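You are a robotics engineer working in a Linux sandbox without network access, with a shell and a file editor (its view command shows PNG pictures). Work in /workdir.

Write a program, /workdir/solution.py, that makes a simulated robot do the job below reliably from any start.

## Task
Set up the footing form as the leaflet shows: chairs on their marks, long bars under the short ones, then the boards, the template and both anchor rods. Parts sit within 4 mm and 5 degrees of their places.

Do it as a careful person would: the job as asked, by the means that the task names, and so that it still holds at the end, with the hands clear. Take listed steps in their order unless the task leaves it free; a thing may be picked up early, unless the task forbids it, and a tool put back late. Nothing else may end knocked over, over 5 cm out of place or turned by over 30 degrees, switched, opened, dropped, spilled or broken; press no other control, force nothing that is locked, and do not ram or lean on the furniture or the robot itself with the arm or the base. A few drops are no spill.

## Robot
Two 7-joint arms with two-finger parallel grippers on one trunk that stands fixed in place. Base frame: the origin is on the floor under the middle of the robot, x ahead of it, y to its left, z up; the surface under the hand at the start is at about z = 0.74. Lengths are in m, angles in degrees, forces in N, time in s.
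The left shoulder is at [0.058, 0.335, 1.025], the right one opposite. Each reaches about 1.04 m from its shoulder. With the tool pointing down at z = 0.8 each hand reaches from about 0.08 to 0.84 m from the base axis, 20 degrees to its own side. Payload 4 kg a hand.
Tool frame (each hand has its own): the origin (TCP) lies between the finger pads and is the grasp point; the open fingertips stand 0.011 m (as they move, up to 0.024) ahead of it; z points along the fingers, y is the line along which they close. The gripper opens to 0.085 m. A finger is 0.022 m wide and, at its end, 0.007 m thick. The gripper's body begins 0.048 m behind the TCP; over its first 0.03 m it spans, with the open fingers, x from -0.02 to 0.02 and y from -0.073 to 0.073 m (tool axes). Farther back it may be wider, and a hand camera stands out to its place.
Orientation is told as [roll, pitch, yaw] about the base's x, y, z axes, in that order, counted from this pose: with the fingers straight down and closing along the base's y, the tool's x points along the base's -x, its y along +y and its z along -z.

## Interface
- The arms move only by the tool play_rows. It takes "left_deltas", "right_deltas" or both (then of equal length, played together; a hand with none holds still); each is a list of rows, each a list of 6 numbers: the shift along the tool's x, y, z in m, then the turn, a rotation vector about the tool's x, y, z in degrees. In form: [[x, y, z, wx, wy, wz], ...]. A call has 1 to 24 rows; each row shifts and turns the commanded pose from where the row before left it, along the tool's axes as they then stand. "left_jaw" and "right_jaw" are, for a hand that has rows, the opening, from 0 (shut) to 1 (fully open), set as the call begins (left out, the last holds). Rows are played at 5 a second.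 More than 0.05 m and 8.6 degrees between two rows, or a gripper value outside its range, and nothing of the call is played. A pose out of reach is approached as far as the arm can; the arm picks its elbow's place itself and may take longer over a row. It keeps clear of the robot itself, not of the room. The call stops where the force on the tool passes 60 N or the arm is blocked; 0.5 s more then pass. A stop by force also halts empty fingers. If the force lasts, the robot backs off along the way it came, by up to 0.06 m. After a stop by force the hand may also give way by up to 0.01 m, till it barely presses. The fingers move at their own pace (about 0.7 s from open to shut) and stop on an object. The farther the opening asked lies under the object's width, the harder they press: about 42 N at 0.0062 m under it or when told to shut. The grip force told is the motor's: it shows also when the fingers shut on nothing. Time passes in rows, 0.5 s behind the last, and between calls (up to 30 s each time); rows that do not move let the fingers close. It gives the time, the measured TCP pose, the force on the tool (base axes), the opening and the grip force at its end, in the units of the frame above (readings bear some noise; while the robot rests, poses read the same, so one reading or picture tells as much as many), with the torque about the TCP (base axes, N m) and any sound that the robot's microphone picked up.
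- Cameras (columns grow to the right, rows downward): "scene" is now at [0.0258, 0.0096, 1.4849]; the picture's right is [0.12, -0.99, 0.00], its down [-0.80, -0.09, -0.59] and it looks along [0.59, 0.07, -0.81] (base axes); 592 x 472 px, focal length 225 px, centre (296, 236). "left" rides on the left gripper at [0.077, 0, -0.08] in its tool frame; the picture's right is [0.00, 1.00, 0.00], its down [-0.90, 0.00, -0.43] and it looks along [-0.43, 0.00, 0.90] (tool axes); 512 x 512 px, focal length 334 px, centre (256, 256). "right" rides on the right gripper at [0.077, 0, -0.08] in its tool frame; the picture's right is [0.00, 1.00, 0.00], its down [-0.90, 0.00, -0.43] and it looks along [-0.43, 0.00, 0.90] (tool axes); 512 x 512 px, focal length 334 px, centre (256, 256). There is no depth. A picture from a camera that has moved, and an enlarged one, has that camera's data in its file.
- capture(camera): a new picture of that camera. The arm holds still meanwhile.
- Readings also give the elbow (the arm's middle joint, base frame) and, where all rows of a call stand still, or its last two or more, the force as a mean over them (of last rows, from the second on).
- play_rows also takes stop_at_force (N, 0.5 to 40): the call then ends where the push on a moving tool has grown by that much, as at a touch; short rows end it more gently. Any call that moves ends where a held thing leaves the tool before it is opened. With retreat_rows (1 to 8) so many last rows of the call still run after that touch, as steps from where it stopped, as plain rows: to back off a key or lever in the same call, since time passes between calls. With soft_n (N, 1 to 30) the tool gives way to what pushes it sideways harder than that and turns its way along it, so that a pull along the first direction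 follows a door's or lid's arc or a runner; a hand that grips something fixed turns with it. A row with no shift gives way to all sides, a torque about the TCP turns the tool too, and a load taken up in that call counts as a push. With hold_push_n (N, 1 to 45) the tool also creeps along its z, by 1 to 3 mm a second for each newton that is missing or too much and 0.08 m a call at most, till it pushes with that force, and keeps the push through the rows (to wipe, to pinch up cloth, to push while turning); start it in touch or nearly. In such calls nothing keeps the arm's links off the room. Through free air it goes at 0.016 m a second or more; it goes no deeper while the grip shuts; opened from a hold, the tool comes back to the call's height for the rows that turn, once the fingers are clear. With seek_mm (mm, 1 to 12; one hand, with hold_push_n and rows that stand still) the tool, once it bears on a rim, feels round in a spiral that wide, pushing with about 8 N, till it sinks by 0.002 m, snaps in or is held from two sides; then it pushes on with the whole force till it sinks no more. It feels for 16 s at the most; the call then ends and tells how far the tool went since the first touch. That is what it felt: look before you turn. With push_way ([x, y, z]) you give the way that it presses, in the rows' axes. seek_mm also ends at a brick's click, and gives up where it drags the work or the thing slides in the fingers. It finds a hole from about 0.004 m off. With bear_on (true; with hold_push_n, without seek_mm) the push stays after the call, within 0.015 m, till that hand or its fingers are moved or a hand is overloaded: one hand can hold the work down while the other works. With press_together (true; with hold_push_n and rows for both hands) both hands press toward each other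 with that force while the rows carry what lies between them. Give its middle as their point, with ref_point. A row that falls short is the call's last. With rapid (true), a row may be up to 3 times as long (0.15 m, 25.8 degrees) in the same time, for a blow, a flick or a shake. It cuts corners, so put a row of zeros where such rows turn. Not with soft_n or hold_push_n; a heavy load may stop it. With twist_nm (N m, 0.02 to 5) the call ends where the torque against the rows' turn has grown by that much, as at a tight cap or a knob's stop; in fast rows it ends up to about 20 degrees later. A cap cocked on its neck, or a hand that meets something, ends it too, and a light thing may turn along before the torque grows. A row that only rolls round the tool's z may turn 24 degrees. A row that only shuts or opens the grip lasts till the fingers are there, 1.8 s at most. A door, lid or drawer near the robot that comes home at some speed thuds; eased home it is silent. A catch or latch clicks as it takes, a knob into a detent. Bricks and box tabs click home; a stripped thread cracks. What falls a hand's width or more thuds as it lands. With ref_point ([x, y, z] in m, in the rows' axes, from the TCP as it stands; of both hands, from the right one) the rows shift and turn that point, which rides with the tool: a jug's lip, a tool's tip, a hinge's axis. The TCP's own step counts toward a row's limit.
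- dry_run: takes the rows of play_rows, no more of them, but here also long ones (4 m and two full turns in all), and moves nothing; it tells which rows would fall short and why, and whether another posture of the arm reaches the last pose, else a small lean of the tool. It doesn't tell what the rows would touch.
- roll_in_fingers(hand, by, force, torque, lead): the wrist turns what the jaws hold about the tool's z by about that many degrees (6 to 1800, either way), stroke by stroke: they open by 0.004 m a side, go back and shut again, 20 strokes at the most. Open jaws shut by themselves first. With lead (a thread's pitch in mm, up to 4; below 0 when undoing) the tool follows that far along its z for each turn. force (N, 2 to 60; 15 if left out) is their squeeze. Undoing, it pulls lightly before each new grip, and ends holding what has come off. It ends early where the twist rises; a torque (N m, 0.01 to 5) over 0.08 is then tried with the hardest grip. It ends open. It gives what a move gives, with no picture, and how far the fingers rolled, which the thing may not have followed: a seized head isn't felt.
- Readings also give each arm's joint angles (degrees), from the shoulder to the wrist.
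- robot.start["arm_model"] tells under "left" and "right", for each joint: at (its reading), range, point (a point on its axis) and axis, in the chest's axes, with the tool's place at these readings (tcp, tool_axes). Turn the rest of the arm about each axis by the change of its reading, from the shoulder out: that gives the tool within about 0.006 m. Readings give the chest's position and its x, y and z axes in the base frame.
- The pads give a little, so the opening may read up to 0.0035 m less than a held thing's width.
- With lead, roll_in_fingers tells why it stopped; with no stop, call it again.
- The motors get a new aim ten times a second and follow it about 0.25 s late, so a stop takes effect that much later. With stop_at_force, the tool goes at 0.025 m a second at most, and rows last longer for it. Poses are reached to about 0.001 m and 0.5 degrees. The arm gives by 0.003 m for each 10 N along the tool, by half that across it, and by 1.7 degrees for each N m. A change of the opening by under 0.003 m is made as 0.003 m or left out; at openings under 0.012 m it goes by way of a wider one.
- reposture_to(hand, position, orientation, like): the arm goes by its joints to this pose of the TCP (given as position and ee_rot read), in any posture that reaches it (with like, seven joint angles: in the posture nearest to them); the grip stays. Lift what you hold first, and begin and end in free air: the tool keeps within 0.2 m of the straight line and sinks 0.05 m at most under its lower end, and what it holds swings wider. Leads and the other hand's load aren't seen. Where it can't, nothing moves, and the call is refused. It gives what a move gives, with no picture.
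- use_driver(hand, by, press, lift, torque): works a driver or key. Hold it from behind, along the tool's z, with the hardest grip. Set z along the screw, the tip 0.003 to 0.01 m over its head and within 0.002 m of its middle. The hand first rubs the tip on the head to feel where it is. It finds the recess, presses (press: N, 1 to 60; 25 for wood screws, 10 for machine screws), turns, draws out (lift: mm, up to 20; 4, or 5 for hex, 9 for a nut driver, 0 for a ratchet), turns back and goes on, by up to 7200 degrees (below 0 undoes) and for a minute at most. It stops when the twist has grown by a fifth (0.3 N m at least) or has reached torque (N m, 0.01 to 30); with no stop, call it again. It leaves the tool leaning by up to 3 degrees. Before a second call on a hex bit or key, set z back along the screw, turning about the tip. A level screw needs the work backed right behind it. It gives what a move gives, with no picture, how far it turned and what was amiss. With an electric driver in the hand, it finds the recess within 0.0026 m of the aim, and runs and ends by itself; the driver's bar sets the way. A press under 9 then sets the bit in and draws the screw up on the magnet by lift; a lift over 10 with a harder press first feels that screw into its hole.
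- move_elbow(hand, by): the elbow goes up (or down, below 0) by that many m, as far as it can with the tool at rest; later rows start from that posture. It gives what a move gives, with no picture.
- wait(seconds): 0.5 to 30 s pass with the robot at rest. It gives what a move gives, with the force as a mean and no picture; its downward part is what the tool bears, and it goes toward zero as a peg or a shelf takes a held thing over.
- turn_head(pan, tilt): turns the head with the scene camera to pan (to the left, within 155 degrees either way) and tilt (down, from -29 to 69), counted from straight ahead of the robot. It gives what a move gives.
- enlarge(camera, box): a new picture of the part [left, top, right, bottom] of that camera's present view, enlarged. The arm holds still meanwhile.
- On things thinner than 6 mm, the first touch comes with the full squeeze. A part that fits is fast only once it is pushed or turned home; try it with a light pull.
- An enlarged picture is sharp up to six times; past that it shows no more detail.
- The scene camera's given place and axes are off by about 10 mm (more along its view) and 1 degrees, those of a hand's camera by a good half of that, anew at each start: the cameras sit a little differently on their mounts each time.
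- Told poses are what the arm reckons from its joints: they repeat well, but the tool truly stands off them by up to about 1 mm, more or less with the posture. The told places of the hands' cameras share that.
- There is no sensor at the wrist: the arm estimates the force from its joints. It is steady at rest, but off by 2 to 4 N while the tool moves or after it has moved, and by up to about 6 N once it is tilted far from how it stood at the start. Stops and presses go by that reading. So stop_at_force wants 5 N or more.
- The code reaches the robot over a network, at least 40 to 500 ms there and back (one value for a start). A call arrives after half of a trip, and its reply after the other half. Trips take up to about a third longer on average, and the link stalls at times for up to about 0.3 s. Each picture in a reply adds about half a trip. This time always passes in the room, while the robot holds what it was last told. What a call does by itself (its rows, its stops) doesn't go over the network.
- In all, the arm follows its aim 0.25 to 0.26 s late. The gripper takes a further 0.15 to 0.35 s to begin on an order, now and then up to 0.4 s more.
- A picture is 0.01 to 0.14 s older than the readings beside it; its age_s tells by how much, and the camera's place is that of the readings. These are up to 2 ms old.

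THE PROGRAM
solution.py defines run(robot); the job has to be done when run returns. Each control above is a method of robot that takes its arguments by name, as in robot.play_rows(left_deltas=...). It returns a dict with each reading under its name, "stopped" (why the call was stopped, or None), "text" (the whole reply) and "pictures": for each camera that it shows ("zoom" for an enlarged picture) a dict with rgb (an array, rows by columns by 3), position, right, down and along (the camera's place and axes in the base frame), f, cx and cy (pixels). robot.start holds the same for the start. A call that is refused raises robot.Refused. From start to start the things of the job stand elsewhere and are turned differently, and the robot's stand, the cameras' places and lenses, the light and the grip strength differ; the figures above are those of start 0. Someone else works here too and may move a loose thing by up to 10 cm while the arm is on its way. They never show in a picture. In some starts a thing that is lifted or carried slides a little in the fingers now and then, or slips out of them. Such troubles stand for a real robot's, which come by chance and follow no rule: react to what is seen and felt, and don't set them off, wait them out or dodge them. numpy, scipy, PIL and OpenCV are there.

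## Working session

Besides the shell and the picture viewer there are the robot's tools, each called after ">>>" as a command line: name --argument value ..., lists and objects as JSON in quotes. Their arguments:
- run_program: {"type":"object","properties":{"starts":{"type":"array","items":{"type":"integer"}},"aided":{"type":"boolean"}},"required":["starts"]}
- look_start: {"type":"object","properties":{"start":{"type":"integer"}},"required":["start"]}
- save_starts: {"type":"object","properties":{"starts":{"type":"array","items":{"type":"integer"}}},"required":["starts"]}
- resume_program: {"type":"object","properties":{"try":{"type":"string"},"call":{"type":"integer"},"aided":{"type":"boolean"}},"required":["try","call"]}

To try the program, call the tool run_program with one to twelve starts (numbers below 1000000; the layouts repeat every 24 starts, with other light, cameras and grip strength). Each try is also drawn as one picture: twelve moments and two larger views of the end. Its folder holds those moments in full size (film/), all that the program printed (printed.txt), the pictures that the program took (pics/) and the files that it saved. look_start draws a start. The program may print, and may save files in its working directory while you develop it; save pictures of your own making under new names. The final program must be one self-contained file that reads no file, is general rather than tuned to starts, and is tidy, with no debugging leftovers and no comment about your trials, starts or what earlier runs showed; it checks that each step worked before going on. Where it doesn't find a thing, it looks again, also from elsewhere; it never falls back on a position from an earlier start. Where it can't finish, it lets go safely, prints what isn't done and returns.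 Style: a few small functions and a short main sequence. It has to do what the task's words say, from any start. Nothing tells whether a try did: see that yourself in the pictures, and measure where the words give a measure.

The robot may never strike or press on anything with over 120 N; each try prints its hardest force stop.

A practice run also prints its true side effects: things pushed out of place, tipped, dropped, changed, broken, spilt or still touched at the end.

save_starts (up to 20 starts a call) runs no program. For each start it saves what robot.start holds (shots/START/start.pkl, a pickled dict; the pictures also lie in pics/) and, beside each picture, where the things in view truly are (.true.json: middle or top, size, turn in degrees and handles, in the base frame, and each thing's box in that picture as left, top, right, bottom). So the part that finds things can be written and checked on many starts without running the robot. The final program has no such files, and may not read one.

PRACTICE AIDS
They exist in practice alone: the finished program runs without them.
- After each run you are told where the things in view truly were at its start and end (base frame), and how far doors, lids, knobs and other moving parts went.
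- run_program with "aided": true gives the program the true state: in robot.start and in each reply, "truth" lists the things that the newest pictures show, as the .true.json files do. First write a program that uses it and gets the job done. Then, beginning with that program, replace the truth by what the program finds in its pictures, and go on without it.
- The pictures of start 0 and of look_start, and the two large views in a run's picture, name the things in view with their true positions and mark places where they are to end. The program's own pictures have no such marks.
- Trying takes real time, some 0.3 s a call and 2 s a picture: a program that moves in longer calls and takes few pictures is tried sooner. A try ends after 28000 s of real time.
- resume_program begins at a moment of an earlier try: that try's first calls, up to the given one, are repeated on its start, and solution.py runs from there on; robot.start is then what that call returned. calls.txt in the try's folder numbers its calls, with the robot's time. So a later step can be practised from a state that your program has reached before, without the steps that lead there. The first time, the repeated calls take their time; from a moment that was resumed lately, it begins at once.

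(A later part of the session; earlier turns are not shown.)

>>> run_program --starts '[98,114,117,116,119,107,111,104,102,113,96,100]' --aided true

```text
start 98: the program ran to its end; ended at 1633 s after 1170 calls; force stops 0; side effects: none; picture: runs/019_start98/film.png
truly, at the start (base frame, m): casting board middle [0.66, -0.032, 0.753], turned 2.0 degrees; bar chair middle [0.65, -0.476, 0.77], turned 173.0 degrees; bar chair middle [0.596, -0.59, 0.77], turned -134.0 degrees; bar chair middle [0.581, -0.517, 0.77], turned 90.0 degrees; bar chair middle [0.854, -0.469, 0.77], turned 103.0 degrees; long rebar middle [0.574, -0.269, 0.759], turned -10.0 degrees; long rebar middle [0.559, -0.351, 0.759], turned -10.0 degrees; short rebar middle [0.566, -0.31, 0.759], turned -10.0 degrees; short rebar middle [0.551, -0.393, 0.759], turned -10.0 degrees; short form board middle [0.699, 0.164, 0.792], turned 0.0 degrees; short form board middle [0.681, 0.23, 0.792], turned -1.0 degrees; long form board middle [0.694, 0.282, 0.784], turned 1.0 degrees; long form board middle [0.64, 0.324, 0.784], turned 0.0 degrees; anchor template middle [0.695, 0.429, 0.749], turned 21.0 degrees; anchor rod middle [0.882, -0.391, 0.753], turned 157.0 degrees; anchor rod middle [0.815, -0.552, 0.753], turned 66.0 degrees
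truly, at the end (base frame, m): casting board middle [0.66, -0.032, 0.753], turned 2.0 degrees; bar chair middle [0.737, -0.079, 0.782], turned -178.0 degrees; bar chair middle [0.733, 0.022, 0.782], turned -87.0 degrees; bar chair middle [0.587, -0.085, 0.782], turned 92.0 degrees; bar chair middle [0.584, 0.015, 0.782], turned 92.0 degrees; long rebar middle [0.659, 0.019, 0.788], turned 3.0 degrees; long rebar middle [0.664, -0.082, 0.788], turned 2.0 degrees; short rebar middle [0.734, -0.029, 0.801], turned 92.0 degrees; short rebar middle [0.585, -0.035, 0.801], turned 92.0 degrees; short form board middle [0.797, -0.025, 0.804], turned -88.0 degrees; short form board middle [0.525, -0.037, 0.804], turned -88.0 degrees; long form board middle [0.657, 0.08, 0.796], turned 2.0 degrees; long form board middle [0.665, -0.142, 0.796], turned 3.0 degrees; anchor template middle [0.661, -0.03, 0.85], turned 3.0 degrees; anchor rod middle [0.696, -0.029, 0.837], turned 47.0 degrees; anchor rod middle [0.626, -0.032, 0.837], turned -158.0 degrees
Looking again: the short board seems to have been pushed from its place
Looking again: the long board does not go down
Looking again: the short board seems to have been pushed from its place
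Looking again: the fingers met something on the way to the template
The form is set up.
15 [(np.float64(2.2), 'template'), (np.float64(2.0), 'long bar')]
filled 15 setbacks 4 real 2123s cpu 217s

start 114: the program ran to its end; ended at 1156 s after 824 calls; force stops 0; side effects: none; picture: runs/019_start114/film.png
truly, at the start (base frame, m): casting board middle [0.639, -0.045, 0.753], turned -95.0 degrees; bar chair middle [0.731, -0.509, 0.77], turned -36.0 degrees; bar chair middle [0.54, -0.53, 0.77], turned -166.0 degrees; bar chair middle [0.934, -0.369, 0.77], turned 147.0 degrees; bar chair middle [0.834, -0.352, 0.77], turned -84.0 degrees; long rebar middle [0.591, -0.287, 0.759], turned 1.0 degrees; long rebar middle [0.593, -0.371, 0.759], turned 1.0 degrees; short rebar middle [0.592, -0.329, 0.759], turned 1.0 degrees; short rebar middle [0.471, -0.518, 0.746], turned 91.0 degrees; short form board middle [0.627, 0.187, 0.792], turned -2.0 degrees; short form board middle [0.619, 0.24, 0.792], turned 1.0 degrees; long form board middle [0.668, 0.294, 0.784], turned 0.0 degrees; long form board middle [0.64, 0.33, 0.784], turned 0.0 degrees; anchor template middle [0.679, 0.44, 0.749], turned 172.0 degrees; anchor rod middle [0.641, -0.532, 0.753], turned 98.0 degrees; anchor rod middle [0.696, -0.583, 0.753], turned -123.0 degrees
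truly, at the end (base frame, m): casting board middle [0.639, -0.045, 0.753], turned -95.0 degrees; bar chair middle [0.681, -0.124, 0.782], turned -5.0 degrees; bar chair middle [0.596, 0.035, 0.782], turned 175.0 degrees; bar chair middle [0.583, -0.114, 0.782], turned 175.0 degrees; bar chair middle [0.696, 0.025, 0.782], turned -95.0 degrees; long rebar middle [0.589, -0.04, 0.788], turned 85.0 degrees; long rebar middle [0.689, -0.049, 0.788], turned 84.0 degrees; short rebar middle [0.648, 0.029, 0.801], turned -6.0 degrees; short rebar middle [0.632, -0.12, 0.801], turned 175.0 degrees; short form board middle [0.626, -0.181, 0.804], turned -5.0 degrees; short form board middle [0.651, 0.091, 0.804], turned -5.0 degrees; long form board middle [0.748, -0.054, 0.797], turned 85.0 degrees; long form board middle [0.528, -0.036, 0.796], turned -95.0 degrees; anchor template middle [0.638, -0.045, 0.85], turned 85.0 degrees; anchor rod middle [0.635, -0.079, 0.837], turned -142.0 degrees; anchor rod middle [0.641, -0.01, 0.837], turned 43.0 degrees
Looking again: the left camera does not show the casting board
Looking again: the short board seems to have been pushed from its place
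Looking again: the short board is not where it should be
The form is set up.
15 [(np.float64(2.3), 'short bar'), (np.float64(2.1), 'long board')]
filled 15 setbacks 3 real 1507s cpu 173s

start 117: the program ran to its end; ended at 948 s after 618 calls; force stops 0; side effects: none; picture: runs/019_start117/film.png
truly, at the start (base frame, m): casting board middle [0.628, 0.049, 0.753], turned -92.0 degrees; bar chair middle [0.53, -0.437, 0.77], turned 88.0 degrees; bar chair middle [0.557, -0.378, 0.77], turned -84.0 degrees; bar chair middle [0.729, -0.372, 0.77], turned -108.0 degrees; bar chair middle [0.915, -0.278, 0.77], turned 30.0 degrees; long rebar middle [0.57, -0.187, 0.759], turned 0.0 degrees; long rebar middle [0.768, -0.427, 0.746], turned -3.0 degrees; short rebar middle [0.57, -0.229, 0.759], turned 0.0 degrees; short rebar middle [0.57, -0.313, 0.759], turned 0.0 degrees; short form board middle [0.631, 0.291, 0.792], turned 2.0 degrees; short form board middle [0.63, 0.342, 0.792], turned 3.0 degrees; long form board middle [0.651, 0.388, 0.784], turned 1.0 degrees; long form board middle [0.64, 0.43, 0.784], turned 0.0 degrees; anchor template middle [0.683, 0.52, 0.749], turned 176.0 degrees; anchor rod middle [0.586, -0.454, 0.753], turned 27.0 degrees; anchor rod middle [0.813, -0.223, 0.753], turned 175.0 degrees
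truly, at the end (base frame, m): casting board middle [0.628, 0.049, 0.753], turned -92.0 degrees; bar chair middle [0.581, 0.126, 0.782], turned 88.0 degrees; bar chair middle [0.676, -0.027, 0.782], turned -2.0 degrees; bar chair middle [0.68, 0.123, 0.782], turned -92.0 degrees; bar chair middle [0.576, -0.024, 0.782], turned -2.0 degrees; long rebar middle [0.578, 0.051, 0.788], turned 88.0 degrees; long rebar middle [0.677, 0.048, 0.788], turned 88.0 degrees; short rebar middle [0.631, 0.123, 0.801], turned -2.0 degrees; short rebar middle [0.625, -0.025, 0.801], turned -2.0 degrees; short form board middle [0.631, 0.186, 0.804], turned -2.0 degrees; short form board middle [0.623, -0.087, 0.804], turned -2.0 degrees; long form board middle [0.517, 0.054, 0.796], turned -92.0 degrees; long form board middle [0.738, 0.047, 0.796], turned -92.0 degrees; anchor template middle [0.628, 0.05, 0.85], turned 88.0 degrees; anchor rod middle [0.626, 0.015, 0.837], turned 57.0 degrees; anchor rod middle [0.629, 0.085, 0.837], turned 142.0 degrees
The form is set up.
15 [(np.float64(2.2), 'long board'), (np.float64(2.0), 'short board')]
filled 15 setbacks 0 real 1329s cpu 146s

start 116: the program ran to its end; ended at 245 s after 180 calls; force stops 0; side effects: none; picture: runs/019_start116/film.png
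truly, at the start (base frame, m): casting board middle [0.654, -0.011, 0.753], turned 5.0 degrees; bar chair middle [0.603, -0.508, 0.77], turned -141.0 degrees; bar chair middle [0.793, -0.553, 0.77], turned -104.0 degrees; bar chair middle [0.584, -0.44, 0.77], turned -11.0 degrees; bar chair middle [0.513, -0.47, 0.77], turned -164.0 degrees; long rebar middle [0.575, -0.241, 0.759], turned 7.0 degrees; long rebar middle [0.586, -0.325, 0.759], turned 7.0 degrees; short rebar middle [0.862, -0.427, 0.746], turned 120.0 degrees; short rebar middle [0.591, -0.366, 0.759], turned 7.0 degrees; short form board middle [0.665, 0.201, 0.792], turned -1.0 degrees; short form board middle [0.614, 0.286, 0.792], turned 3.0 degrees; long form board middle [0.661, 0.342, 0.784], turned 1.0 degrees; long form board middle [0.629, 0.38, 0.784], turned 0.0 degrees; anchor template middle [0.636, 0.503, 0.749], turned 154.0 degrees; anchor rod middle [0.911, -0.227, 0.753], turned 40.0 degrees; anchor rod middle [0.667, -0.496, 0.753], turned -147.0 degrees
truly, at the end (base frame, m): casting board middle [0.654, -0.011, 0.753], turned 5.0 degrees; bar chair middle [0.603, -0.508, 0.77], turned -141.0 degrees; bar chair middle [0.793, -0.553, 0.77], turned -104.0 degrees; bar chair middle [0.584, -0.44, 0.77], turned -11.0 degrees; bar chair middle [0.513, -0.47, 0.77], turned -164.0 degrees; long rebar middle [0.575, -0.241, 0.759], turned 7.0 degrees; long rebar middle [0.586, -0.325, 0.759], turned 7.0 degrees; short rebar middle [0.862, -0.427, 0.746], turned 120.0 degrees; short rebar middle [0.591, -0.366, 0.759], turned 7.0 degrees; short form board middle [0.665, 0.201, 0.792], turned -1.0 degrees; short form board middle [0.614, 0.286, 0.792], turned 3.0 degrees; long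 form board middle [0.661, 0.342, 0.784], turned 1.0 degrees; long form board middle [0.629, 0.38, 0.784], turned 0.0 degrees; anchor template middle [0.636, 0.503, 0.749], turned 154.0 degrees; anchor rod middle [0.911, -0.227, 0.753], turned 40.0 degrees; anchor rod middle [0.667, -0.496, 0.753], turned -147.0 degrees
Looking again: the casting board is not in view
Looking again: the casting board is not in view
Looking again: the casting board is not in view
Looking again: the casting board is not in view
Looking again: the casting board is not in view
Looking again: the casting board is not in view
Looking again: the casting board is not in view
Looking again: the casting board is not in view
Looking again: the casting board is not in view
Looking again: the casting board is not in view
Looking again: the casting board is not in view
Looking again: the casting board is not in view
Looking again: the casting board is not in view
Looking again: the casting board is not in view
Looking again: the casting board is not in view
Looking again: the casting board is not in view
Looking again: the casting board is not in view
Looking again: the casting board is not in view
Looking again: the casting board is not in view
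Looking again: the casting board is not in view
Not in place: 2 x long board, 2 x short board, 1 x template, 4 x chair, 2 x long bar, 2 x short bar, 2 x rod
filled 0 setbacks 20 real 352s cpu 49s

start 119: the program ran to its end; ended at 1213 s after 737 calls; force stops 0; side effects: none; picture: runs/019_start119/film.png
truly, at the start (base frame, m): casting board middle [0.626, 0.061, 0.753], turned -88.0 degrees; bar chair middle [0.909, -0.322, 0.77], turned 27.0 degrees; bar chair middle [0.581, -0.419, 0.77], turned 19.0 degrees; bar chair middle [0.755, -0.352, 0.77], turned -165.0 degrees; long rebar middle [0.594, -0.188, 0.759], turned 3.0 degrees; long rebar middle [0.598, -0.272, 0.759], turned 3.0 degrees; short rebar middle [0.596, -0.23, 0.759], turned 3.0 degrees; short rebar middle [0.6, -0.314, 0.759], turned 3.0 degrees; short form board middle [0.587, 0.283, 0.792], turned -1.0 degrees; short form board middle [0.695, 0.336, 0.792], turned -1.0 degrees; long form board middle [0.623, 0.392, 0.784], turned -1.0 degrees; long form board middle [0.64, 0.43, 0.784], turned 0.0 degrees; anchor template middle [0.697, 0.517, 0.749], turned -174.0 degrees; anchor rod middle [0.816, -0.246, 0.753], turned 177.0 degrees; anchor rod middle [0.821, -0.153, 0.753], turned 69.0 degrees; bar rest middle [0.597, -0.25, 0.751], turned -87.0 degrees
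truly, at the end (base frame, m): casting board middle [0.626, 0.061, 0.753], turned -88.0 degrees; bar chair middle [0.574, 0.135, 0.782], turned 2.0 degrees; bar chair middle [0.578, -0.015, 0.782], turned 2.0 degrees; bar chair middle [0.678, -0.01, 0.782], turned -178.0 degrees; bar chair middle [0.673, 0.139, 0.782], turned 2.0 degrees; long rebar middle [0.576, 0.06, 0.788], turned 92.0 degrees; long rebar middle [0.675, 0.064, 0.788], turned 92.0 degrees; short rebar middle [0.629, -0.012, 0.801], turned 2.0 degrees; short rebar middle [0.624, 0.137, 0.801], turned 2.0 degrees; short form board middle [0.62, 0.198, 0.804], turned 2.0 degrees; short form board middle [0.631, -0.075, 0.804], turned 2.0 degrees; long form board middle [0.515, 0.056, 0.796], turned -88.0 degrees; long form board middle [0.736, 0.066, 0.797], turned -88.0 degrees; anchor template middle [0.626, 0.062, 0.85], turned 92.0 degrees; anchor rod middle [0.625, 0.097, 0.837], turned 49.0 degrees; anchor rod middle [0.628, 0.027, 0.837], turned -33.0 degrees
Looking again: the chair is not where it should be
Looking again: the fingers did not close on the rod
The form is set up.
15 [(np.float64(2.2), 'chair'), (np.float64(2.0), 'short bar')]
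filled 15 setbacks 2 real 1617s cpu 221s

start 107: the program ran to its end; ended at 1701 s after 1200 calls; force stops 0; side effects: none; picture: runs/019_start107/film.png
truly, at the start (base frame, m): casting board middle [0.642, 0.109, 0.753], turned -93.0 degrees; bar chair middle [0.515, -0.359, 0.77], turned -87.0 degrees; bar chair middle [0.68, -0.415, 0.77], turned -178.0 degrees; bar chair middle [0.639, -0.349, 0.77], turned -36.0 degrees; bar chair middle [0.854, -0.305, 0.77], turned 173.0 degrees; long rebar middle [0.574, -0.127, 0.759], turned 4.0 degrees; long rebar middle [0.461, -0.324, 0.746], turned -85.0 degrees; short rebar middle [0.577, -0.169, 0.759], turned 4.0 degrees; short rebar middle [0.584, -0.253, 0.759], turned 4.0 degrees; short form board middle [0.62, 0.335, 0.792], turned 1.0 degrees; short form board middle [0.635, 0.381, 0.792], turned 2.0 degrees; long form board middle [0.655, 0.434, 0.784], turned -3.0 degrees; long form board middle [0.64, 0.48, 0.784], turned 0.0 degrees; anchor template middle [0.674, 0.553, 0.749], turned 7.0 degrees; anchor rod middle [0.547, -0.417, 0.753], turned 171.0 degrees; anchor rod middle [0.742, -0.363, 0.753], turned 10.0 degrees
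truly, at the end (base frame, m): casting board middle [0.642, 0.109, 0.753], turned -93.0 degrees; bar chair middle [0.588, 0.037, 0.782], turned -93.0 degrees; bar chair middle [0.688, 0.034, 0.782], turned 177.0 degrees; bar chair middle [0.695, 0.182, 0.782], turned -3.0 degrees; bar chair middle [0.595, 0.187, 0.782], turned -93.0 degrees; long rebar middle [0.592, 0.112, 0.788], turned 87.0 degrees; long rebar middle [0.692, 0.108, 0.788], turned -93.0 degrees; short rebar middle [0.611, 0.004, 0.758], turned 1.0 degrees; short rebar middle [0.646, 0.184, 0.801], turned -3.0 degrees; short form board middle [0.62, 0.335, 0.792], turned 1.0 degrees; short form board middle [0.635, 0.381, 0.792], turned 2.0 degrees; long form board middle [0.655, 0.434, 0.784], turned -3.0 degrees; long form board middle [0.64, 0.48, 0.784], turned 0.0 degrees; anchor template middle [0.674, 0.553, 0.749], turned 7.0 degrees; anchor rod middle [0.552, -0.418, 0.753], turned 171.0 degrees; anchor rod middle [0.742, -0.363, 0.753], turned 10.0 degrees
Looking again: the left arm did not get there
Looking again: not all parts are to be seen
Looking again: there is no way to move the short bar
Looking again: there is no way to move the short bar
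Looking again: there is no way to move the short bar
Looking again: there is no way to move the short bar
Looking again: there is no way to move the short bar
Looking again: there is no way to move the short bar
Looking again: there is no way to move the short bar
Looking again: the short bar does not come to sit
Looking again: there is no way to move the short bar
Looking again: there is no way to move the short bar
Looking again: there is no way to move the short bar
Looking again: there is no way to move the short bar
Looking again: there is no way to move the short bar
Looking again: there is no way to move the short bar
Looking again: there is no way to move the short bar
Looking again: the short bar does not come to sit
Looking again: there is no way to move the short bar
Looking again: there is no way to move the short bar
Not in place: 2 x long board, 2 x short board, 1 x template, 1 x short bar, 2 x rod
8 [(np.float64(58.8), 'short bar'), (np.float64(2.6), 'chair')]
filled 7 setbacks 20 real 1877s cpu 212s

start 111: the program ran to its end; ended at 2053 s after 1092 calls; force stops 0; side effects: none; picture: runs/019_start111/film.png
truly, at the start (base frame, m): casting board middle [0.667, 0.104, 0.753], turned -86.0 degrees; bar chair middle [0.637, -0.337, 0.77], turned -27.0 degrees; bar chair middle [0.549, -0.36, 0.77], turned 87.0 degrees; bar chair middle [0.635, -0.452, 0.77], turned -146.0 degrees; bar chair middle [0.748, -0.349, 0.77], turned 79.0 degrees; long rebar middle [0.456, -0.215, 0.746], turned -88.0 degrees; long rebar middle [0.694, -0.401, 0.746], turned 93.0 degrees; short rebar middle [0.569, -0.184, 0.759], turned -3.0 degrees; short rebar middle [0.565, -0.267, 0.759], turned -3.0 degrees; short form board middle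 [0.645, 0.34, 0.792], turned -2.0 degrees; short form board middle [0.64, 0.38, 0.792], turned 0.0 degrees; long form board middle [0.745, 0.431, 0.784], turned 2.0 degrees; long form board middle [0.704, 0.485, 0.784], turned 4.0 degrees; anchor template middle [0.691, 0.662, 0.749], turned 37.0 degrees; anchor rod middle [0.812, -0.254, 0.753], turned 91.0 degrees; anchor rod middle [0.822, -0.199, 0.753], turned 57.0 degrees
truly, at the end (base frame, m): casting board middle [0.667, 0.104, 0.753], turned -86.0 degrees; bar chair middle [0.622, 0.026, 0.782], turned 94.0 degrees; bar chair middle [0.649, -0.025, 0.769], turned -178.0 degrees; bar chair middle [0.713, 0.184, 0.782], turned -84.0 degrees; bar chair middle [0.723, 0.033, 0.782], turned 93.0 degrees; long rebar middle [0.456, -0.215, 0.746], turned -88.0 degrees; long rebar middle [0.669, -0.315, 0.746], turned 93.0 degrees; short rebar middle [0.569, -0.184, 0.759], turned -3.0 degrees; short rebar middle [0.565, -0.267, 0.759], turned -3.0 degrees; short form board middle [0.645, 0.34, 0.792], turned -2.0 degrees; short form board middle [0.64, 0.38, 0.792], turned 0.0 degrees; long form board middle [0.745, 0.431, 0.784], turned 2.0 degrees; long form board middle [0.704, 0.485, 0.784], turned 4.0 degrees; anchor template middle [0.691, 0.662, 0.749], turned 37.0 degrees; anchor rod middle [0.812, -0.254, 0.753], turned 91.0 degrees; anchor rod middle [0.822, -0.199, 0.753], turned 57.0 degrees
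Looking again: not all parts are to be seen
Looking again: not all parts are to be seen
Looking again: the long bar is not where it should be
Looking again: the right arm did not get there
Looking again: no chair is to be seen
Looking again: there is no way to move the chair
Looking again: there is no way to move the chair
Looking again: there is no way to move the chair
Looking again: there is no way to move the chair
Looking again: there is no way to move the chair
Looking again: the chair does not come to sit
Looking again: no chair is to be seen
Looking again: there is no way to move the chair
Looking again: there is no way to move the chair
Looking again: there is no way to move the chair
Looking again: there is no way to move the chair
Looking again: there is no way to move the chair
Looking again: there is no way to move the chair
Looking again: the chair does not come to sit
Looking again: there is no way to move the chair
Not in place: 2 x long board, 2 x short board, 1 x template, 1 x chair, 2 x long bar, 2 x short bar, 2 x rod
3 [(np.float64(2.2), 'chair'), (np.float64(1.8), 'chair')]
filled 3 setbacks 20 real 2190s cpu 367s

start 104: the program ran to its end; ended at 1123 s after 720 calls; force stops 0; side effects: none; picture: runs/019_start104/film.png
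truly, at the start (base frame, m): casting board middle [0.676, 0.106, 0.753], turned -86.0 degrees; bar chair middle [0.511, -0.377, 0.77], turned -18.0 degrees; bar chair middle [0.711, -0.304, 0.77], turned -164.0 degrees; bar chair middle [0.688, -0.412, 0.77], turned -3.0 degrees; bar chair middle [0.869, -0.19, 0.77], turned -88.0 degrees; long rebar middle [0.596, -0.137, 0.759], turned -5.0 degrees; long rebar middle [0.588, -0.221, 0.759], turned -5.0 degrees; short rebar middle [0.592, -0.179, 0.759], turned -5.0 degrees; short rebar middle [0.584, -0.263, 0.759], turned -5.0 degrees; short form board middle [0.616, 0.341, 0.792], turned -1.0 degrees; short form board middle [0.64, 0.38, 0.792], turned 0.0 degrees; long form board middle [0.664, 0.431, 0.784], turned -4.0 degrees; long form board middle [0.64, 0.48, 0.784], turned 0.0 degrees; anchor template middle [0.694, 0.573, 0.749], turned -175.0 degrees; anchor rod middle [0.828, -0.279, 0.753], turned 117.0 degrees; anchor rod middle [0.603, -0.414, 0.753], turned 56.0 degrees
truly, at the end (base frame, m): casting board middle [0.676, 0.106, 0.753], turned -86.0 degrees; bar chair middle [0.622, 0.178, 0.782], turned 94.0 degrees; bar chair middle [0.731, 0.034, 0.782], turned -176.0 degrees; bar chair middle [0.721, 0.183, 0.782], turned 4.0 degrees; bar chair middle [0.631, 0.027, 0.782], turned -87.0 degrees; long rebar middle [0.627, 0.103, 0.788], turned -86.0 degrees; long rebar middle [0.726, 0.108, 0.788], turned -86.0 degrees; short rebar middle [0.682, 0.03, 0.801], turned 4.0 degrees; short rebar middle [0.673, 0.181, 0.801], turned 3.0 degrees; short form board middle [0.685, -0.031, 0.804], turned 4.0 degrees; short form board middle [0.668, 0.241, 0.804], turned 4.0 degrees; long form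 board middle [0.565, 0.097, 0.796], turned -86.0 degrees; long form board middle [0.787, 0.111, 0.797], turned -86.0 degrees; anchor template middle [0.677, 0.105, 0.85], turned 94.0 degrees; anchor rod middle [0.68, 0.07, 0.837], turned 14.0 degrees; anchor rod middle [0.674, 0.139, 0.837], turned 28.0 degrees
Looking again: the chair is not where it should be
The form is set up.
15 [(np.float64(2.9), 'long board'), (np.float64(2.2), 'short bar')]
filled 15 setbacks 1 real 1451s cpu 155s

start 102: the program ran to its end; ended at 4003 s after 2065 calls; force stops 0; side effects: none; picture: runs/019_start102/film.png
truly, at the start (base frame, m): casting board middle [0.624, 0.113, 0.753], turned -88.0 degrees; bar chair middle [0.55, -0.386, 0.77], turned 159.0 degrees; bar chair middle [0.465, -0.252, 0.77], turned -169.0 degrees; bar chair middle [0.927, -0.235, 0.77], turned -91.0 degrees; bar chair middle [0.65, -0.356, 0.77], turned 48.0 degrees; long rebar middle [0.607, -0.152, 0.759], turned -9.0 degrees; long rebar middle [0.709, -0.446, 0.746], turned -163.0 degrees; short rebar middle [0.601, -0.193, 0.759], turned -9.0 degrees; short rebar middle [0.588, -0.276, 0.759], turned -9.0 degrees; short form board middle [0.64, 0.33, 0.792], turned 0.0 degrees; short form board middle [0.606, 0.377, 0.792], turned 1.0 degrees; long form board middle [0.627, 0.437, 0.784], turned -1.0 degrees; long form board middle [0.64, 0.48, 0.784], turned 0.0 degrees; anchor template middle [0.781, 0.607, 0.749], turned 32.0 degrees; anchor rod middle [0.819, -0.212, 0.753], turned -179.0 degrees; anchor rod middle [0.705, -0.274, 0.753], turned 165.0 degrees
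truly, at the end (base frame, m): casting board middle [0.624, 0.113, 0.753], turned -88.0 degrees; bar chair middle [0.577, 0.036, 0.782], turned -178.0 degrees; bar chair middle [0.676, 0.04, 0.782], turned -88.0 degrees; bar chair middle [0.572, 0.186, 0.782], turned -88.0 degrees; bar chair middle [0.67, 0.191, 0.782], turned 93.0 degrees; long rebar middle [0.574, 0.111, 0.788], turned 92.0 degrees; long rebar middle [0.674, 0.115, 0.788], turned -88.0 degrees; short rebar middle [0.628, 0.038, 0.801], turned 2.0 degrees; short rebar middle [0.621, 0.189, 0.801], turned 3.0 degrees; short form board middle [0.618, 0.25, 0.804], turned 3.0 degrees; short form board middle [0.63, -0.023, 0.804], turned 2.0 degrees; long form board middle [0.643, 0.589, 0.749], turned 38.0 degrees; long form board middle [0.734, 0.118, 0.796], turned -88.0 degrees; anchor template middle [0.797, 0.595, 0.749], turned 41.0 degrees; anchor rod middle [0.584, -0.418, 0.753], turned -157.0 degrees; anchor rod middle [0.705, -0.274, 0.753], turned 165.0 degrees
Looking again: the short board seems to have been pushed from its place
Looking again: the left arm did not get there
Looking again: the long board is not where it should be
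Looking again: the long board is not where it should be
Looking again: the long board is not where it should be
Looking again: the long board is not where it should be
Looking again: the long board does not come to sit
Looking again: the long board is not where it should be
Looking again: the fingers did not close on the long board
Looking again: the template is not where it should be
Looking again: the long board does not come to sit
Looking again: the long board is not where it should be
Looking again: the long board is not where it should be
Looking again: the long board is not where it should be
Looking again: the long board does not come to sit
Looking again: the long board is not where it should be
Looking again: the long board is not where it should be
Looking again: the long board is not where it should be
Looking again: the long board does not come to sit
Looking again: the long board is not where it should be
Not in place: 1 x long board, 1 x template, 2 x rod
11 [(np.float64(1.7), 'chair'), (np.float64(1.3), 'long board')]
filled 11 setbacks 20 real 3830s cpu 421s

start 113: the program ran to its end; ended at 1496 s after 1049 calls; force stops 0; side effects: none; picture: runs/019_start113/film.png
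truly, at the start (base frame, m): casting board middle [0.658, 0.097, 0.753], turned -91.0 degrees; bar chair middle [0.851, -0.342, 0.77], turned -17.0 degrees; bar chair middle [0.484, -0.366, 0.77], turned -95.0 degrees; bar chair middle [0.65, -0.343, 0.77], turned -13.0 degrees; bar chair middle [0.733, -0.381, 0.77], turned 134.0 degrees; long rebar middle [0.585, -0.132, 0.759], turned 0.0 degrees; long rebar middle [0.585, -0.216, 0.759], turned 0.0 degrees; short rebar middle [0.585, -0.174, 0.759], turned 0.0 degrees; short rebar middle [0.62, -0.442, 0.746], turned 6.0 degrees; short form board middle [0.683, 0.327, 0.792], turned 7.0 degrees; short form board middle [0.64, 0.38, 0.792], turned 0.0 degrees; long form board middle [0.622, 0.433, 0.784], turned 2.0 degrees; long form board middle [0.624, 0.489, 0.784], turned -1.0 degrees; anchor template middle [0.639, 0.588, 0.749], turned -7.0 degrees; anchor rod middle [0.83, -0.238, 0.753], turned -174.0 degrees; anchor rod middle [0.759, -0.279, 0.753], turned 91.0 degrees
truly, at the end (base frame, m): casting board middle [0.658, 0.097, 0.753], turned -91.0 degrees; bar chair middle [0.706, 0.021, 0.782], turned -2.0 degrees; bar chair middle [0.773, 0.227, 0.769], turned -73.0 degrees; bar chair middle [0.709, 0.171, 0.782], turned -2.0 degrees; bar chair middle [0.61, 0.174, 0.782], turned 178.0 degrees; long rebar middle [0.585, -0.132, 0.759], turned 0.0 degrees; long rebar middle [0.585, -0.216, 0.759], turned 0.0 degrees; short rebar middle [0.585, -0.174, 0.759], turned 0.0 degrees; short rebar middle [0.62, -0.442, 0.746], turned 6.0 degrees; short form board middle [0.683, 0.327, 0.792], turned 7.0 degrees; short form board middle [0.64, 0.38, 0.792], turned 0.0 degrees; long form board middle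 [0.622, 0.433, 0.784], turned 2.0 degrees; long form board middle [0.624, 0.489, 0.784], turned -1.0 degrees; anchor template middle [0.639, 0.588, 0.749], turned -7.0 degrees; anchor rod middle [0.835, -0.237, 0.753], turned -174.0 degrees; anchor rod middle [0.759, -0.279, 0.753], turned 91.0 degrees
Looking again: the left arm did not get there
Looking again: not all parts are to be seen
Looking again: no chair is to be seen
Looking again: no chair is to be seen
Looking again: no chair is to be seen
Looking again: no chair is to be seen
Looking again: no chair is to be seen
Looking again: no chair is to be seen
Looking again: no chair is to be seen
Looking again: the chair does not come to sit
Looking again: no chair is to be seen
Looking again: no chair is to be seen
Looking again: no chair is to be seen
Looking again: no chair is to be seen
Looking again: no chair is to be seen
Looking again: no chair is to be seen
Looking again: no chair is to be seen
Looking again: the chair does not come to sit
Looking again: no chair is to be seen
Looking again: no chair is to be seen
Not in place: 2 x long board, 2 x short board, 1 x template, 1 x chair, 2 x long bar, 2 x short bar, 2 x rod
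3 [(np.float64(1.3), 'chair'), (np.float64(0.6), 'chair')]
filled 3 setbacks 20 real 1634s cpu 207s

start 96: the program ran to its end; ended at 1681 s after 1139 calls; force stops 0; side effects: none; picture: runs/019_start96/film.png
truly, at the start (base frame, m): casting board middle [0.63, 0.11, 0.753], turned -92.0 degrees; bar chair middle [0.474, -0.285, 0.77], turned -23.0 degrees; bar chair middle [0.594, -0.378, 0.77], turned -84.0 degrees; bar chair middle [0.646, -0.458, 0.77], turned 108.0 degrees; bar chair middle [0.852, -0.188, 0.77], turned 54.0 degrees; long rebar middle [0.585, -0.132, 0.759], turned 0.0 degrees; long rebar middle [0.585, -0.216, 0.759], turned 0.0 degrees; short rebar middle [0.585, -0.174, 0.759], turned 0.0 degrees; short rebar middle [0.718, -0.359, 0.746], turned 105.0 degrees; short form board middle [0.654, 0.333, 0.792], turned -1.0 degrees; short form board middle [0.64, 0.384, 0.792], turned -1.0 degrees; long form board middle [0.645, 0.429, 0.784], turned 3.0 degrees; long form board middle [0.627, 0.475, 0.784], turned 0.0 degrees; anchor template middle [0.651, 0.589, 0.749], turned 156.0 degrees; anchor rod middle [0.83, 0.051, 0.753], turned 9.0 degrees; anchor rod middle [0.801, -0.406, 0.753], turned -20.0 degrees
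truly, at the end (base frame, m): casting board middle [0.63, 0.11, 0.753], turned -92.0 degrees; bar chair middle [0.683, 0.182, 0.782], turned -2.0 degrees; bar chair middle [0.676, 0.033, 0.782], turned -92.0 degrees; bar chair middle [0.583, 0.187, 0.782], turned 178.0 degrees; bar chair middle [0.577, 0.037, 0.782], turned -2.0 degrees; long rebar middle [0.58, 0.112, 0.788], turned 88.0 degrees; long rebar middle [0.68, 0.108, 0.788], turned -92.0 degrees; short rebar middle [0.633, 0.184, 0.801], turned -2.0 degrees; short rebar middle [0.628, 0.034, 0.801], turned 178.0 degrees; short form board middle [0.634, 0.247, 0.804], turned -2.0 degrees; short form board middle [0.624, -0.026, 0.804], turned -2.0 degrees; long form board middle [0.518, 0.115, 0.796], turned -92.0 degrees; long form board middle [0.739, 0.106, 0.797], turned -92.0 degrees; anchor template middle [0.628, 0.11, 0.85], turned 88.0 degrees; anchor rod middle [0.63, 0.146, 0.837], turned 157.0 degrees; anchor rod middle [0.627, 0.076, 0.837], turned 39.0 degrees
Looking again: the long bar did not come up
Looking again: the short board seems to have been pushed from its place
Looking again: the left arm did not get there
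Looking again: the left arm did not get there
Looking again: the right arm did not get there
The form is set up.
15 [(np.float64(2.2), 'long board'), (np.float64(2.0), 'template')]
filled 15 setbacks 5 real 2090s cpu 252s

start 100: the program ran to its end; ended at 1210 s after 671 calls; force stops 0; side effects: none; picture: runs/019_start100/film.png
truly, at the start (base frame, m): casting board middle [0.611, 0.017, 0.753], turned -90.0 degrees; bar chair middle [0.584, -0.433, 0.77], turned -85.0 degrees; bar chair middle [0.461, -0.39, 0.77], turned 134.0 degrees; bar chair middle [0.505, -0.466, 0.77], turned 128.0 degrees; bar chair middle [0.748, -0.506, 0.77], turned 44.0 degrees; long rebar middle [0.606, -0.224, 0.759], turned -4.0 degrees; long rebar middle [0.6, -0.308, 0.759], turned -4.0 degrees; short rebar middle [0.603, -0.266, 0.759], turned -4.0 degrees; short rebar middle [0.596, -0.35, 0.759], turned -4.0 degrees; short form board middle [0.654, 0.237, 0.792], turned 2.0 degrees; short form board middle [0.64, 0.28, 0.792], turned 0.0 degrees; long form board middle [0.762, 0.328, 0.784], turned 2.0 degrees; long form board middle [0.631, 0.376, 0.784], turned 0.0 degrees; anchor template middle [0.672, 0.481, 0.749], turned 16.0 degrees; anchor rod middle [0.866, -0.349, 0.753], turned -66.0 degrees; anchor rod middle [0.836, -0.433, 0.753], turned 4.0 degrees
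truly, at the end (base frame, m): casting board middle [0.611, 0.017, 0.753], turned -90.0 degrees; bar chair middle [0.661, -0.057, 0.782], turned -91.0 degrees; bar chair middle [0.56, -0.057, 0.782], turned 180.0 degrees; bar chair middle [0.561, 0.092, 0.782], turned -180.0 degrees; bar chair middle [0.661, 0.092, 0.782], turned 90.0 degrees; long rebar middle [0.561, 0.017, 0.788], turned 90.0 degrees; long rebar middle [0.662, 0.017, 0.788], turned 90.0 degrees; short rebar middle [0.613, 0.092, 0.801], turned 0.0 degrees; short rebar middle [0.612, -0.057, 0.801], turned 0.0 degrees; short form board middle [0.61, -0.12, 0.804], turned 0.0 degrees; short form board middle [0.612, 0.153, 0.804], turned 0.0 degrees; long form board middle [0.5, 0.017, 0.796], turned -90.0 degrees; long form board middle [0.722, 0.016, 0.796], turned -90.0 degrees; anchor template middle [0.611, 0.017, 0.85], turned -90.0 degrees; anchor rod middle [0.61, 0.053, 0.837], turned 36.0 degrees; anchor rod middle [0.61, -0.017, 0.837], turned -168.0 degrees
Looking again: the chair seems to have been pushed from its place
The form is set up.
15 [(np.float64(1.9), 'short bar'), (np.float64(1.7), 'rod')]
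filled 15 setbacks 1 real 1532s cpu 153s
```

```bash
cd /workdir && cp -r src src_v5; for s in 98 114 117 119 104 96 100; do echo "== $s"; grep -E "SETBACK|NOT DOWN|not filled|EXC|play failed|SOUND|ASIDE|PUT AWAY" runs/019_start$s/log.txt | cut -c1-260; done
```

```text
== 98
[443s c316] ASIDE rod
[499s c339] not filled short board
[499s c339] ASIDE rod
[552s c363] not filled short board
[677s c459]   NOT DOWN [-0.6 -1.3 28.2] [ 0.8  0.7 -0.5]
[681s c462] SETBACK in insert the short board seems to have been pushed from its place ['long board [ -8.7  -1.4 -60.8] dy-0.9 s0.82/247', 'short board [-2.7  3.2  3.6] dy-1.5 s0.76/72'] #55
[681s c462] PUT AWAY long board
[876s c615]   NOT DOWN [-1.4 -0.4 36.5] [-4.7  1.2  6.9]
[893s c627]   NOT DOWN [ 0.  -0.2 37. ] [-0.5 -1.1 -2.1]
[904s c636]   NOT DOWN [ 0.5  0.4 41.4] [-0.6 -0.3 -1.4]
[914s c645]   NOT DOWN [ 1.8 -0.5 43.1] [ 0.7 -0.7  0. ]
[932s c658]   NOT DOWN [ 0.1 -0.2 36.5] [-0.9 -1.7 -1. ]
[940s c667]   NOT DOWN [ 0.7  0.5 77.8] [-0.3  0.3 -1.1]
[942s c670] SETBACK in insert the long board does not go down ['long board [ -0.7   1.  -17.1] dy0.3 s0.82/260', 'short board [0.6 0.1 0.2] dy-0.2 s0.85/112'] #82
[942s c670] PUT AWAY long board
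[1048s c754]   NOT DOWN [ 0.4 -0.  43.3] [-0.9 -1.1 -0.3]
[1060s c763]   NOT DOWN [-0.2  0.1 43.1] [ 0.8 -1.3 -1.7]
[1070s c772]   NOT DOWN [-0.6 -0.4 43.2] [-0.2 -0.9 -0.4]
[1082s c781]   NOT DOWN [ 0.8  0.1 44.1] [ 1.2 -0.8 -1.6]
[1093s c790]   NOT DOWN [-3.8 -0.8 36. ] [0.8 0.5 0.3]
[1097s c793] SETBACK in insert the short board seems to have been pushed from its place ['long board [ -9.4  -0.5 -58.8] dy0.2 s0.79/234', 'short board [-0.6  0.1  0.1] dy0.0 s0.95/133'] #96
[1097s c793] PUT AWAY long board
[1170s c848] ASIDE long board
[1206s c870] not filled short board
[1206s c870] ASIDE rod
[1263s c893] not filled short board
[1419s c1011]    play failed left stopped in row 8 (left hand): the force on the tool changed by as much as was asked; the c [0.0053 0.0051] [-10.6  51.6  -5.2  81.8  14.4  32.7 -24.6] [ 0.  -0.8 -1.2]
[1420s c1012] SETBACK in pick_up the fingers met something on the way to the template ['template [-5.1  6.3  0.1] dy0.3 s1.00/134', 'template [-5.1  6.3  0.1] dy0.3 s1.00/134'] #119
[1549s c1116]   NOT DOWN [-0.3 -0.3 79.5] [ 0.5 -2.3  1.9]
== 114
[75s c41] SETBACK in look_round the left camera does not show the casting board ['casting board [ 0.1 -6.9  3.4] dy-1.1 s1.00/568', 'casting board [-7.7  4.4 12.8] dy-0.1 s1.00/504'] #1
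[384s c255] not filled chair
[559s c405] ASIDE rod
[615s c428] not filled short board
[728s c525]   NOT DOWN [-1.8 -3.  36.3] [-0.1 -4.8  6.3]
[733s c528] SETBACK in insert the short board seems to have been pushed from its place ['long board [  0.4  -3.9 -59.8] dy-0.2 s0.57/327', 'short board [ 0.9 -5.  -1.1] dy0.5 s0.80/238'] #62
[733s c528] PUT AWAY long board
[831s c591] SETBACK in recheck the short board is not where it should be ['rod block [ 0.761 -0.344  0.76 ] y90 s1.00', 'short board [56.6 -7.8 -0.5] dy-0.3 s0.36/111'] #65
== 117
[489s c327] ASIDE rod
[551s c349] not filled short board
[551s c349] ASIDE rod
[606s c373] not filled short board
[766s c499]   NOT DOWN [-0.4  1.7 34.6] [1.2 2.3 1. ]
== 119
[173s c88] SETBACK in recheck the chair is not where it should be ['chair [ 1.6  0.  -0. ] dy1.1 s0.94/49', 'chair [-6.2 -6.1  0. ] dy-3.4 s0.07/159'] #2
[604s c394] ASIDE rod
[670s c416] not filled short board
[670s c416] ASIDE rod
[727s c431] SETBACK in pick_up the fingers did not close on the rod ['rod block [ 0.757 -0.228  0.76 ] y92 s0.97', 'rod [-0.7  0.6  0. ] dy1.0 s0.91/152'] #46
[789s c475] ASIDE rod
[852s c496] not filled short board
== 104
[239s c144] not filled chair
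[288s c180] SETBACK in recheck the chair is not where it should be ['bar rest [ 0.589 -0.202  0.751] y85 s0.78', 'chair [ 1.5  0.5 -0. ] dy-2.0 s0.00/135'] #15
[646s c425] ASIDE rod
[716s c451] not filled short board
[716s c451] ASIDE rod
[772s c475] not filled short board
[895s c572]   NOT DOWN [ 0.3  0.3 40.3] [-1.2 -0.9 -5. ]
== 96
[312s c208] not filled chair
[378s c258]    play failed right stopped in row 1 (right hand): the held thing left the tool; the commanded pose is now the [0.0006 0.0025] [ 33.5  38.9  20.7 124.2   2.4 -14.6 -23.7] [-0.8  0.4 -0.3]
[378s c258] SETBACK in pick_up the long bar did not come up ['rod block [ 0.759 -0.196  0.76 ] y90 s1.00', 'long bar [ 0.1 -0.5  0. ] dy-0.1 s0.97/65'] #26
[615s c434] ASIDE rod
[676s c456] not filled short board
[780s c543]   NOT DOWN [-0.5 -2.2 33.9] [-0.8 -2.5  0.7]
[845s c593]   NOT DOWN [-0.6  3.1 33.9] [-2.   4.6  2.1]
[858s c605]   NOT DOWN [-0.9 -1.1 40.6] [-0.1 -0.2 -3. ]
[870s c615]   NOT DOWN [-0.6  2.5 36.2] [-2.   4.5  2.8]
[874s c618] SETBACK in insert the short board seems to have been pushed from its place ['long board [  1.8   0.4 -59.6] dy0.2 s0.86/325', 'short board [ 1.  -0.5  0.4] dy-0.6 s0.80/198'] #74
[874s c618] PUT AWAY long board
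[944s c672] ASIDE long board
[1002s c695] not filled short board
[1002s c695] ASIDE rod
[1068s c719] not filled short board
[1234s c850]    play failed left stopped in row 1 (left hand): the held thing left the tool; the commanded pose is now the  [0.103  0.0017] [-55.4  67.6 -62.   70.5  52.3  59.6  21.8] [-0.4  1.2 -0.2]
[1234s c850] SETBACK in insert the left arm did not get there ['template [-0.5  0.6  0.1] dy-0.3 s0.99/126', 'template [-0.5  0.6  0.1] dy-0.3 s0.99/126'] #100
[1357s c946]    play failed left stopped in row 4 (left hand): the held thing left the tool; the commanded pose is now the  [0.0594 0.0025] [ 40.7  64.  -52.8  48.2  70.2  49.1 -39.3] [ 0.7  0.5 -0.9]
[1357s c946] SETBACK in insert the left arm did not get there ['rod [-0.1 -0.9  0.1] dy1.4 s0.76/132', 'rod [ 1.3 -3.5  0.1] dy3.0 s0.87/85'] #107
[1512s c1045]    play failed right None [0.2063 1.2526] [ -2.8  53.4 -74.6  83.2 -88.6 -88.7 175.2] [-1.2  0.9 -1.7]
[1512s c1045] SETBACK in insert the right arm did not get there ['rod [ 0.7 -3.4 -0.7] dy5.2 s0.60/132', 'rod [-0.  -0.6  0.1] dy3.7 s0.90/132'] #114
[1512s c1045] PUT AWAY rod
== 100
[564s c323] ASIDE rod
[640s c347] not filled short board
[640s c347] ASIDE rod
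[711s c373] not filled short board
[932s c516] SETBACK in inspect the chair seems to have been pushed from its place ['casting board [-0.1  0.1 -1.1] dy-0.1 s0.91/395', 'chair [-2.8  0.8  0. ] dy0.6 s0.74/56'] #62
```

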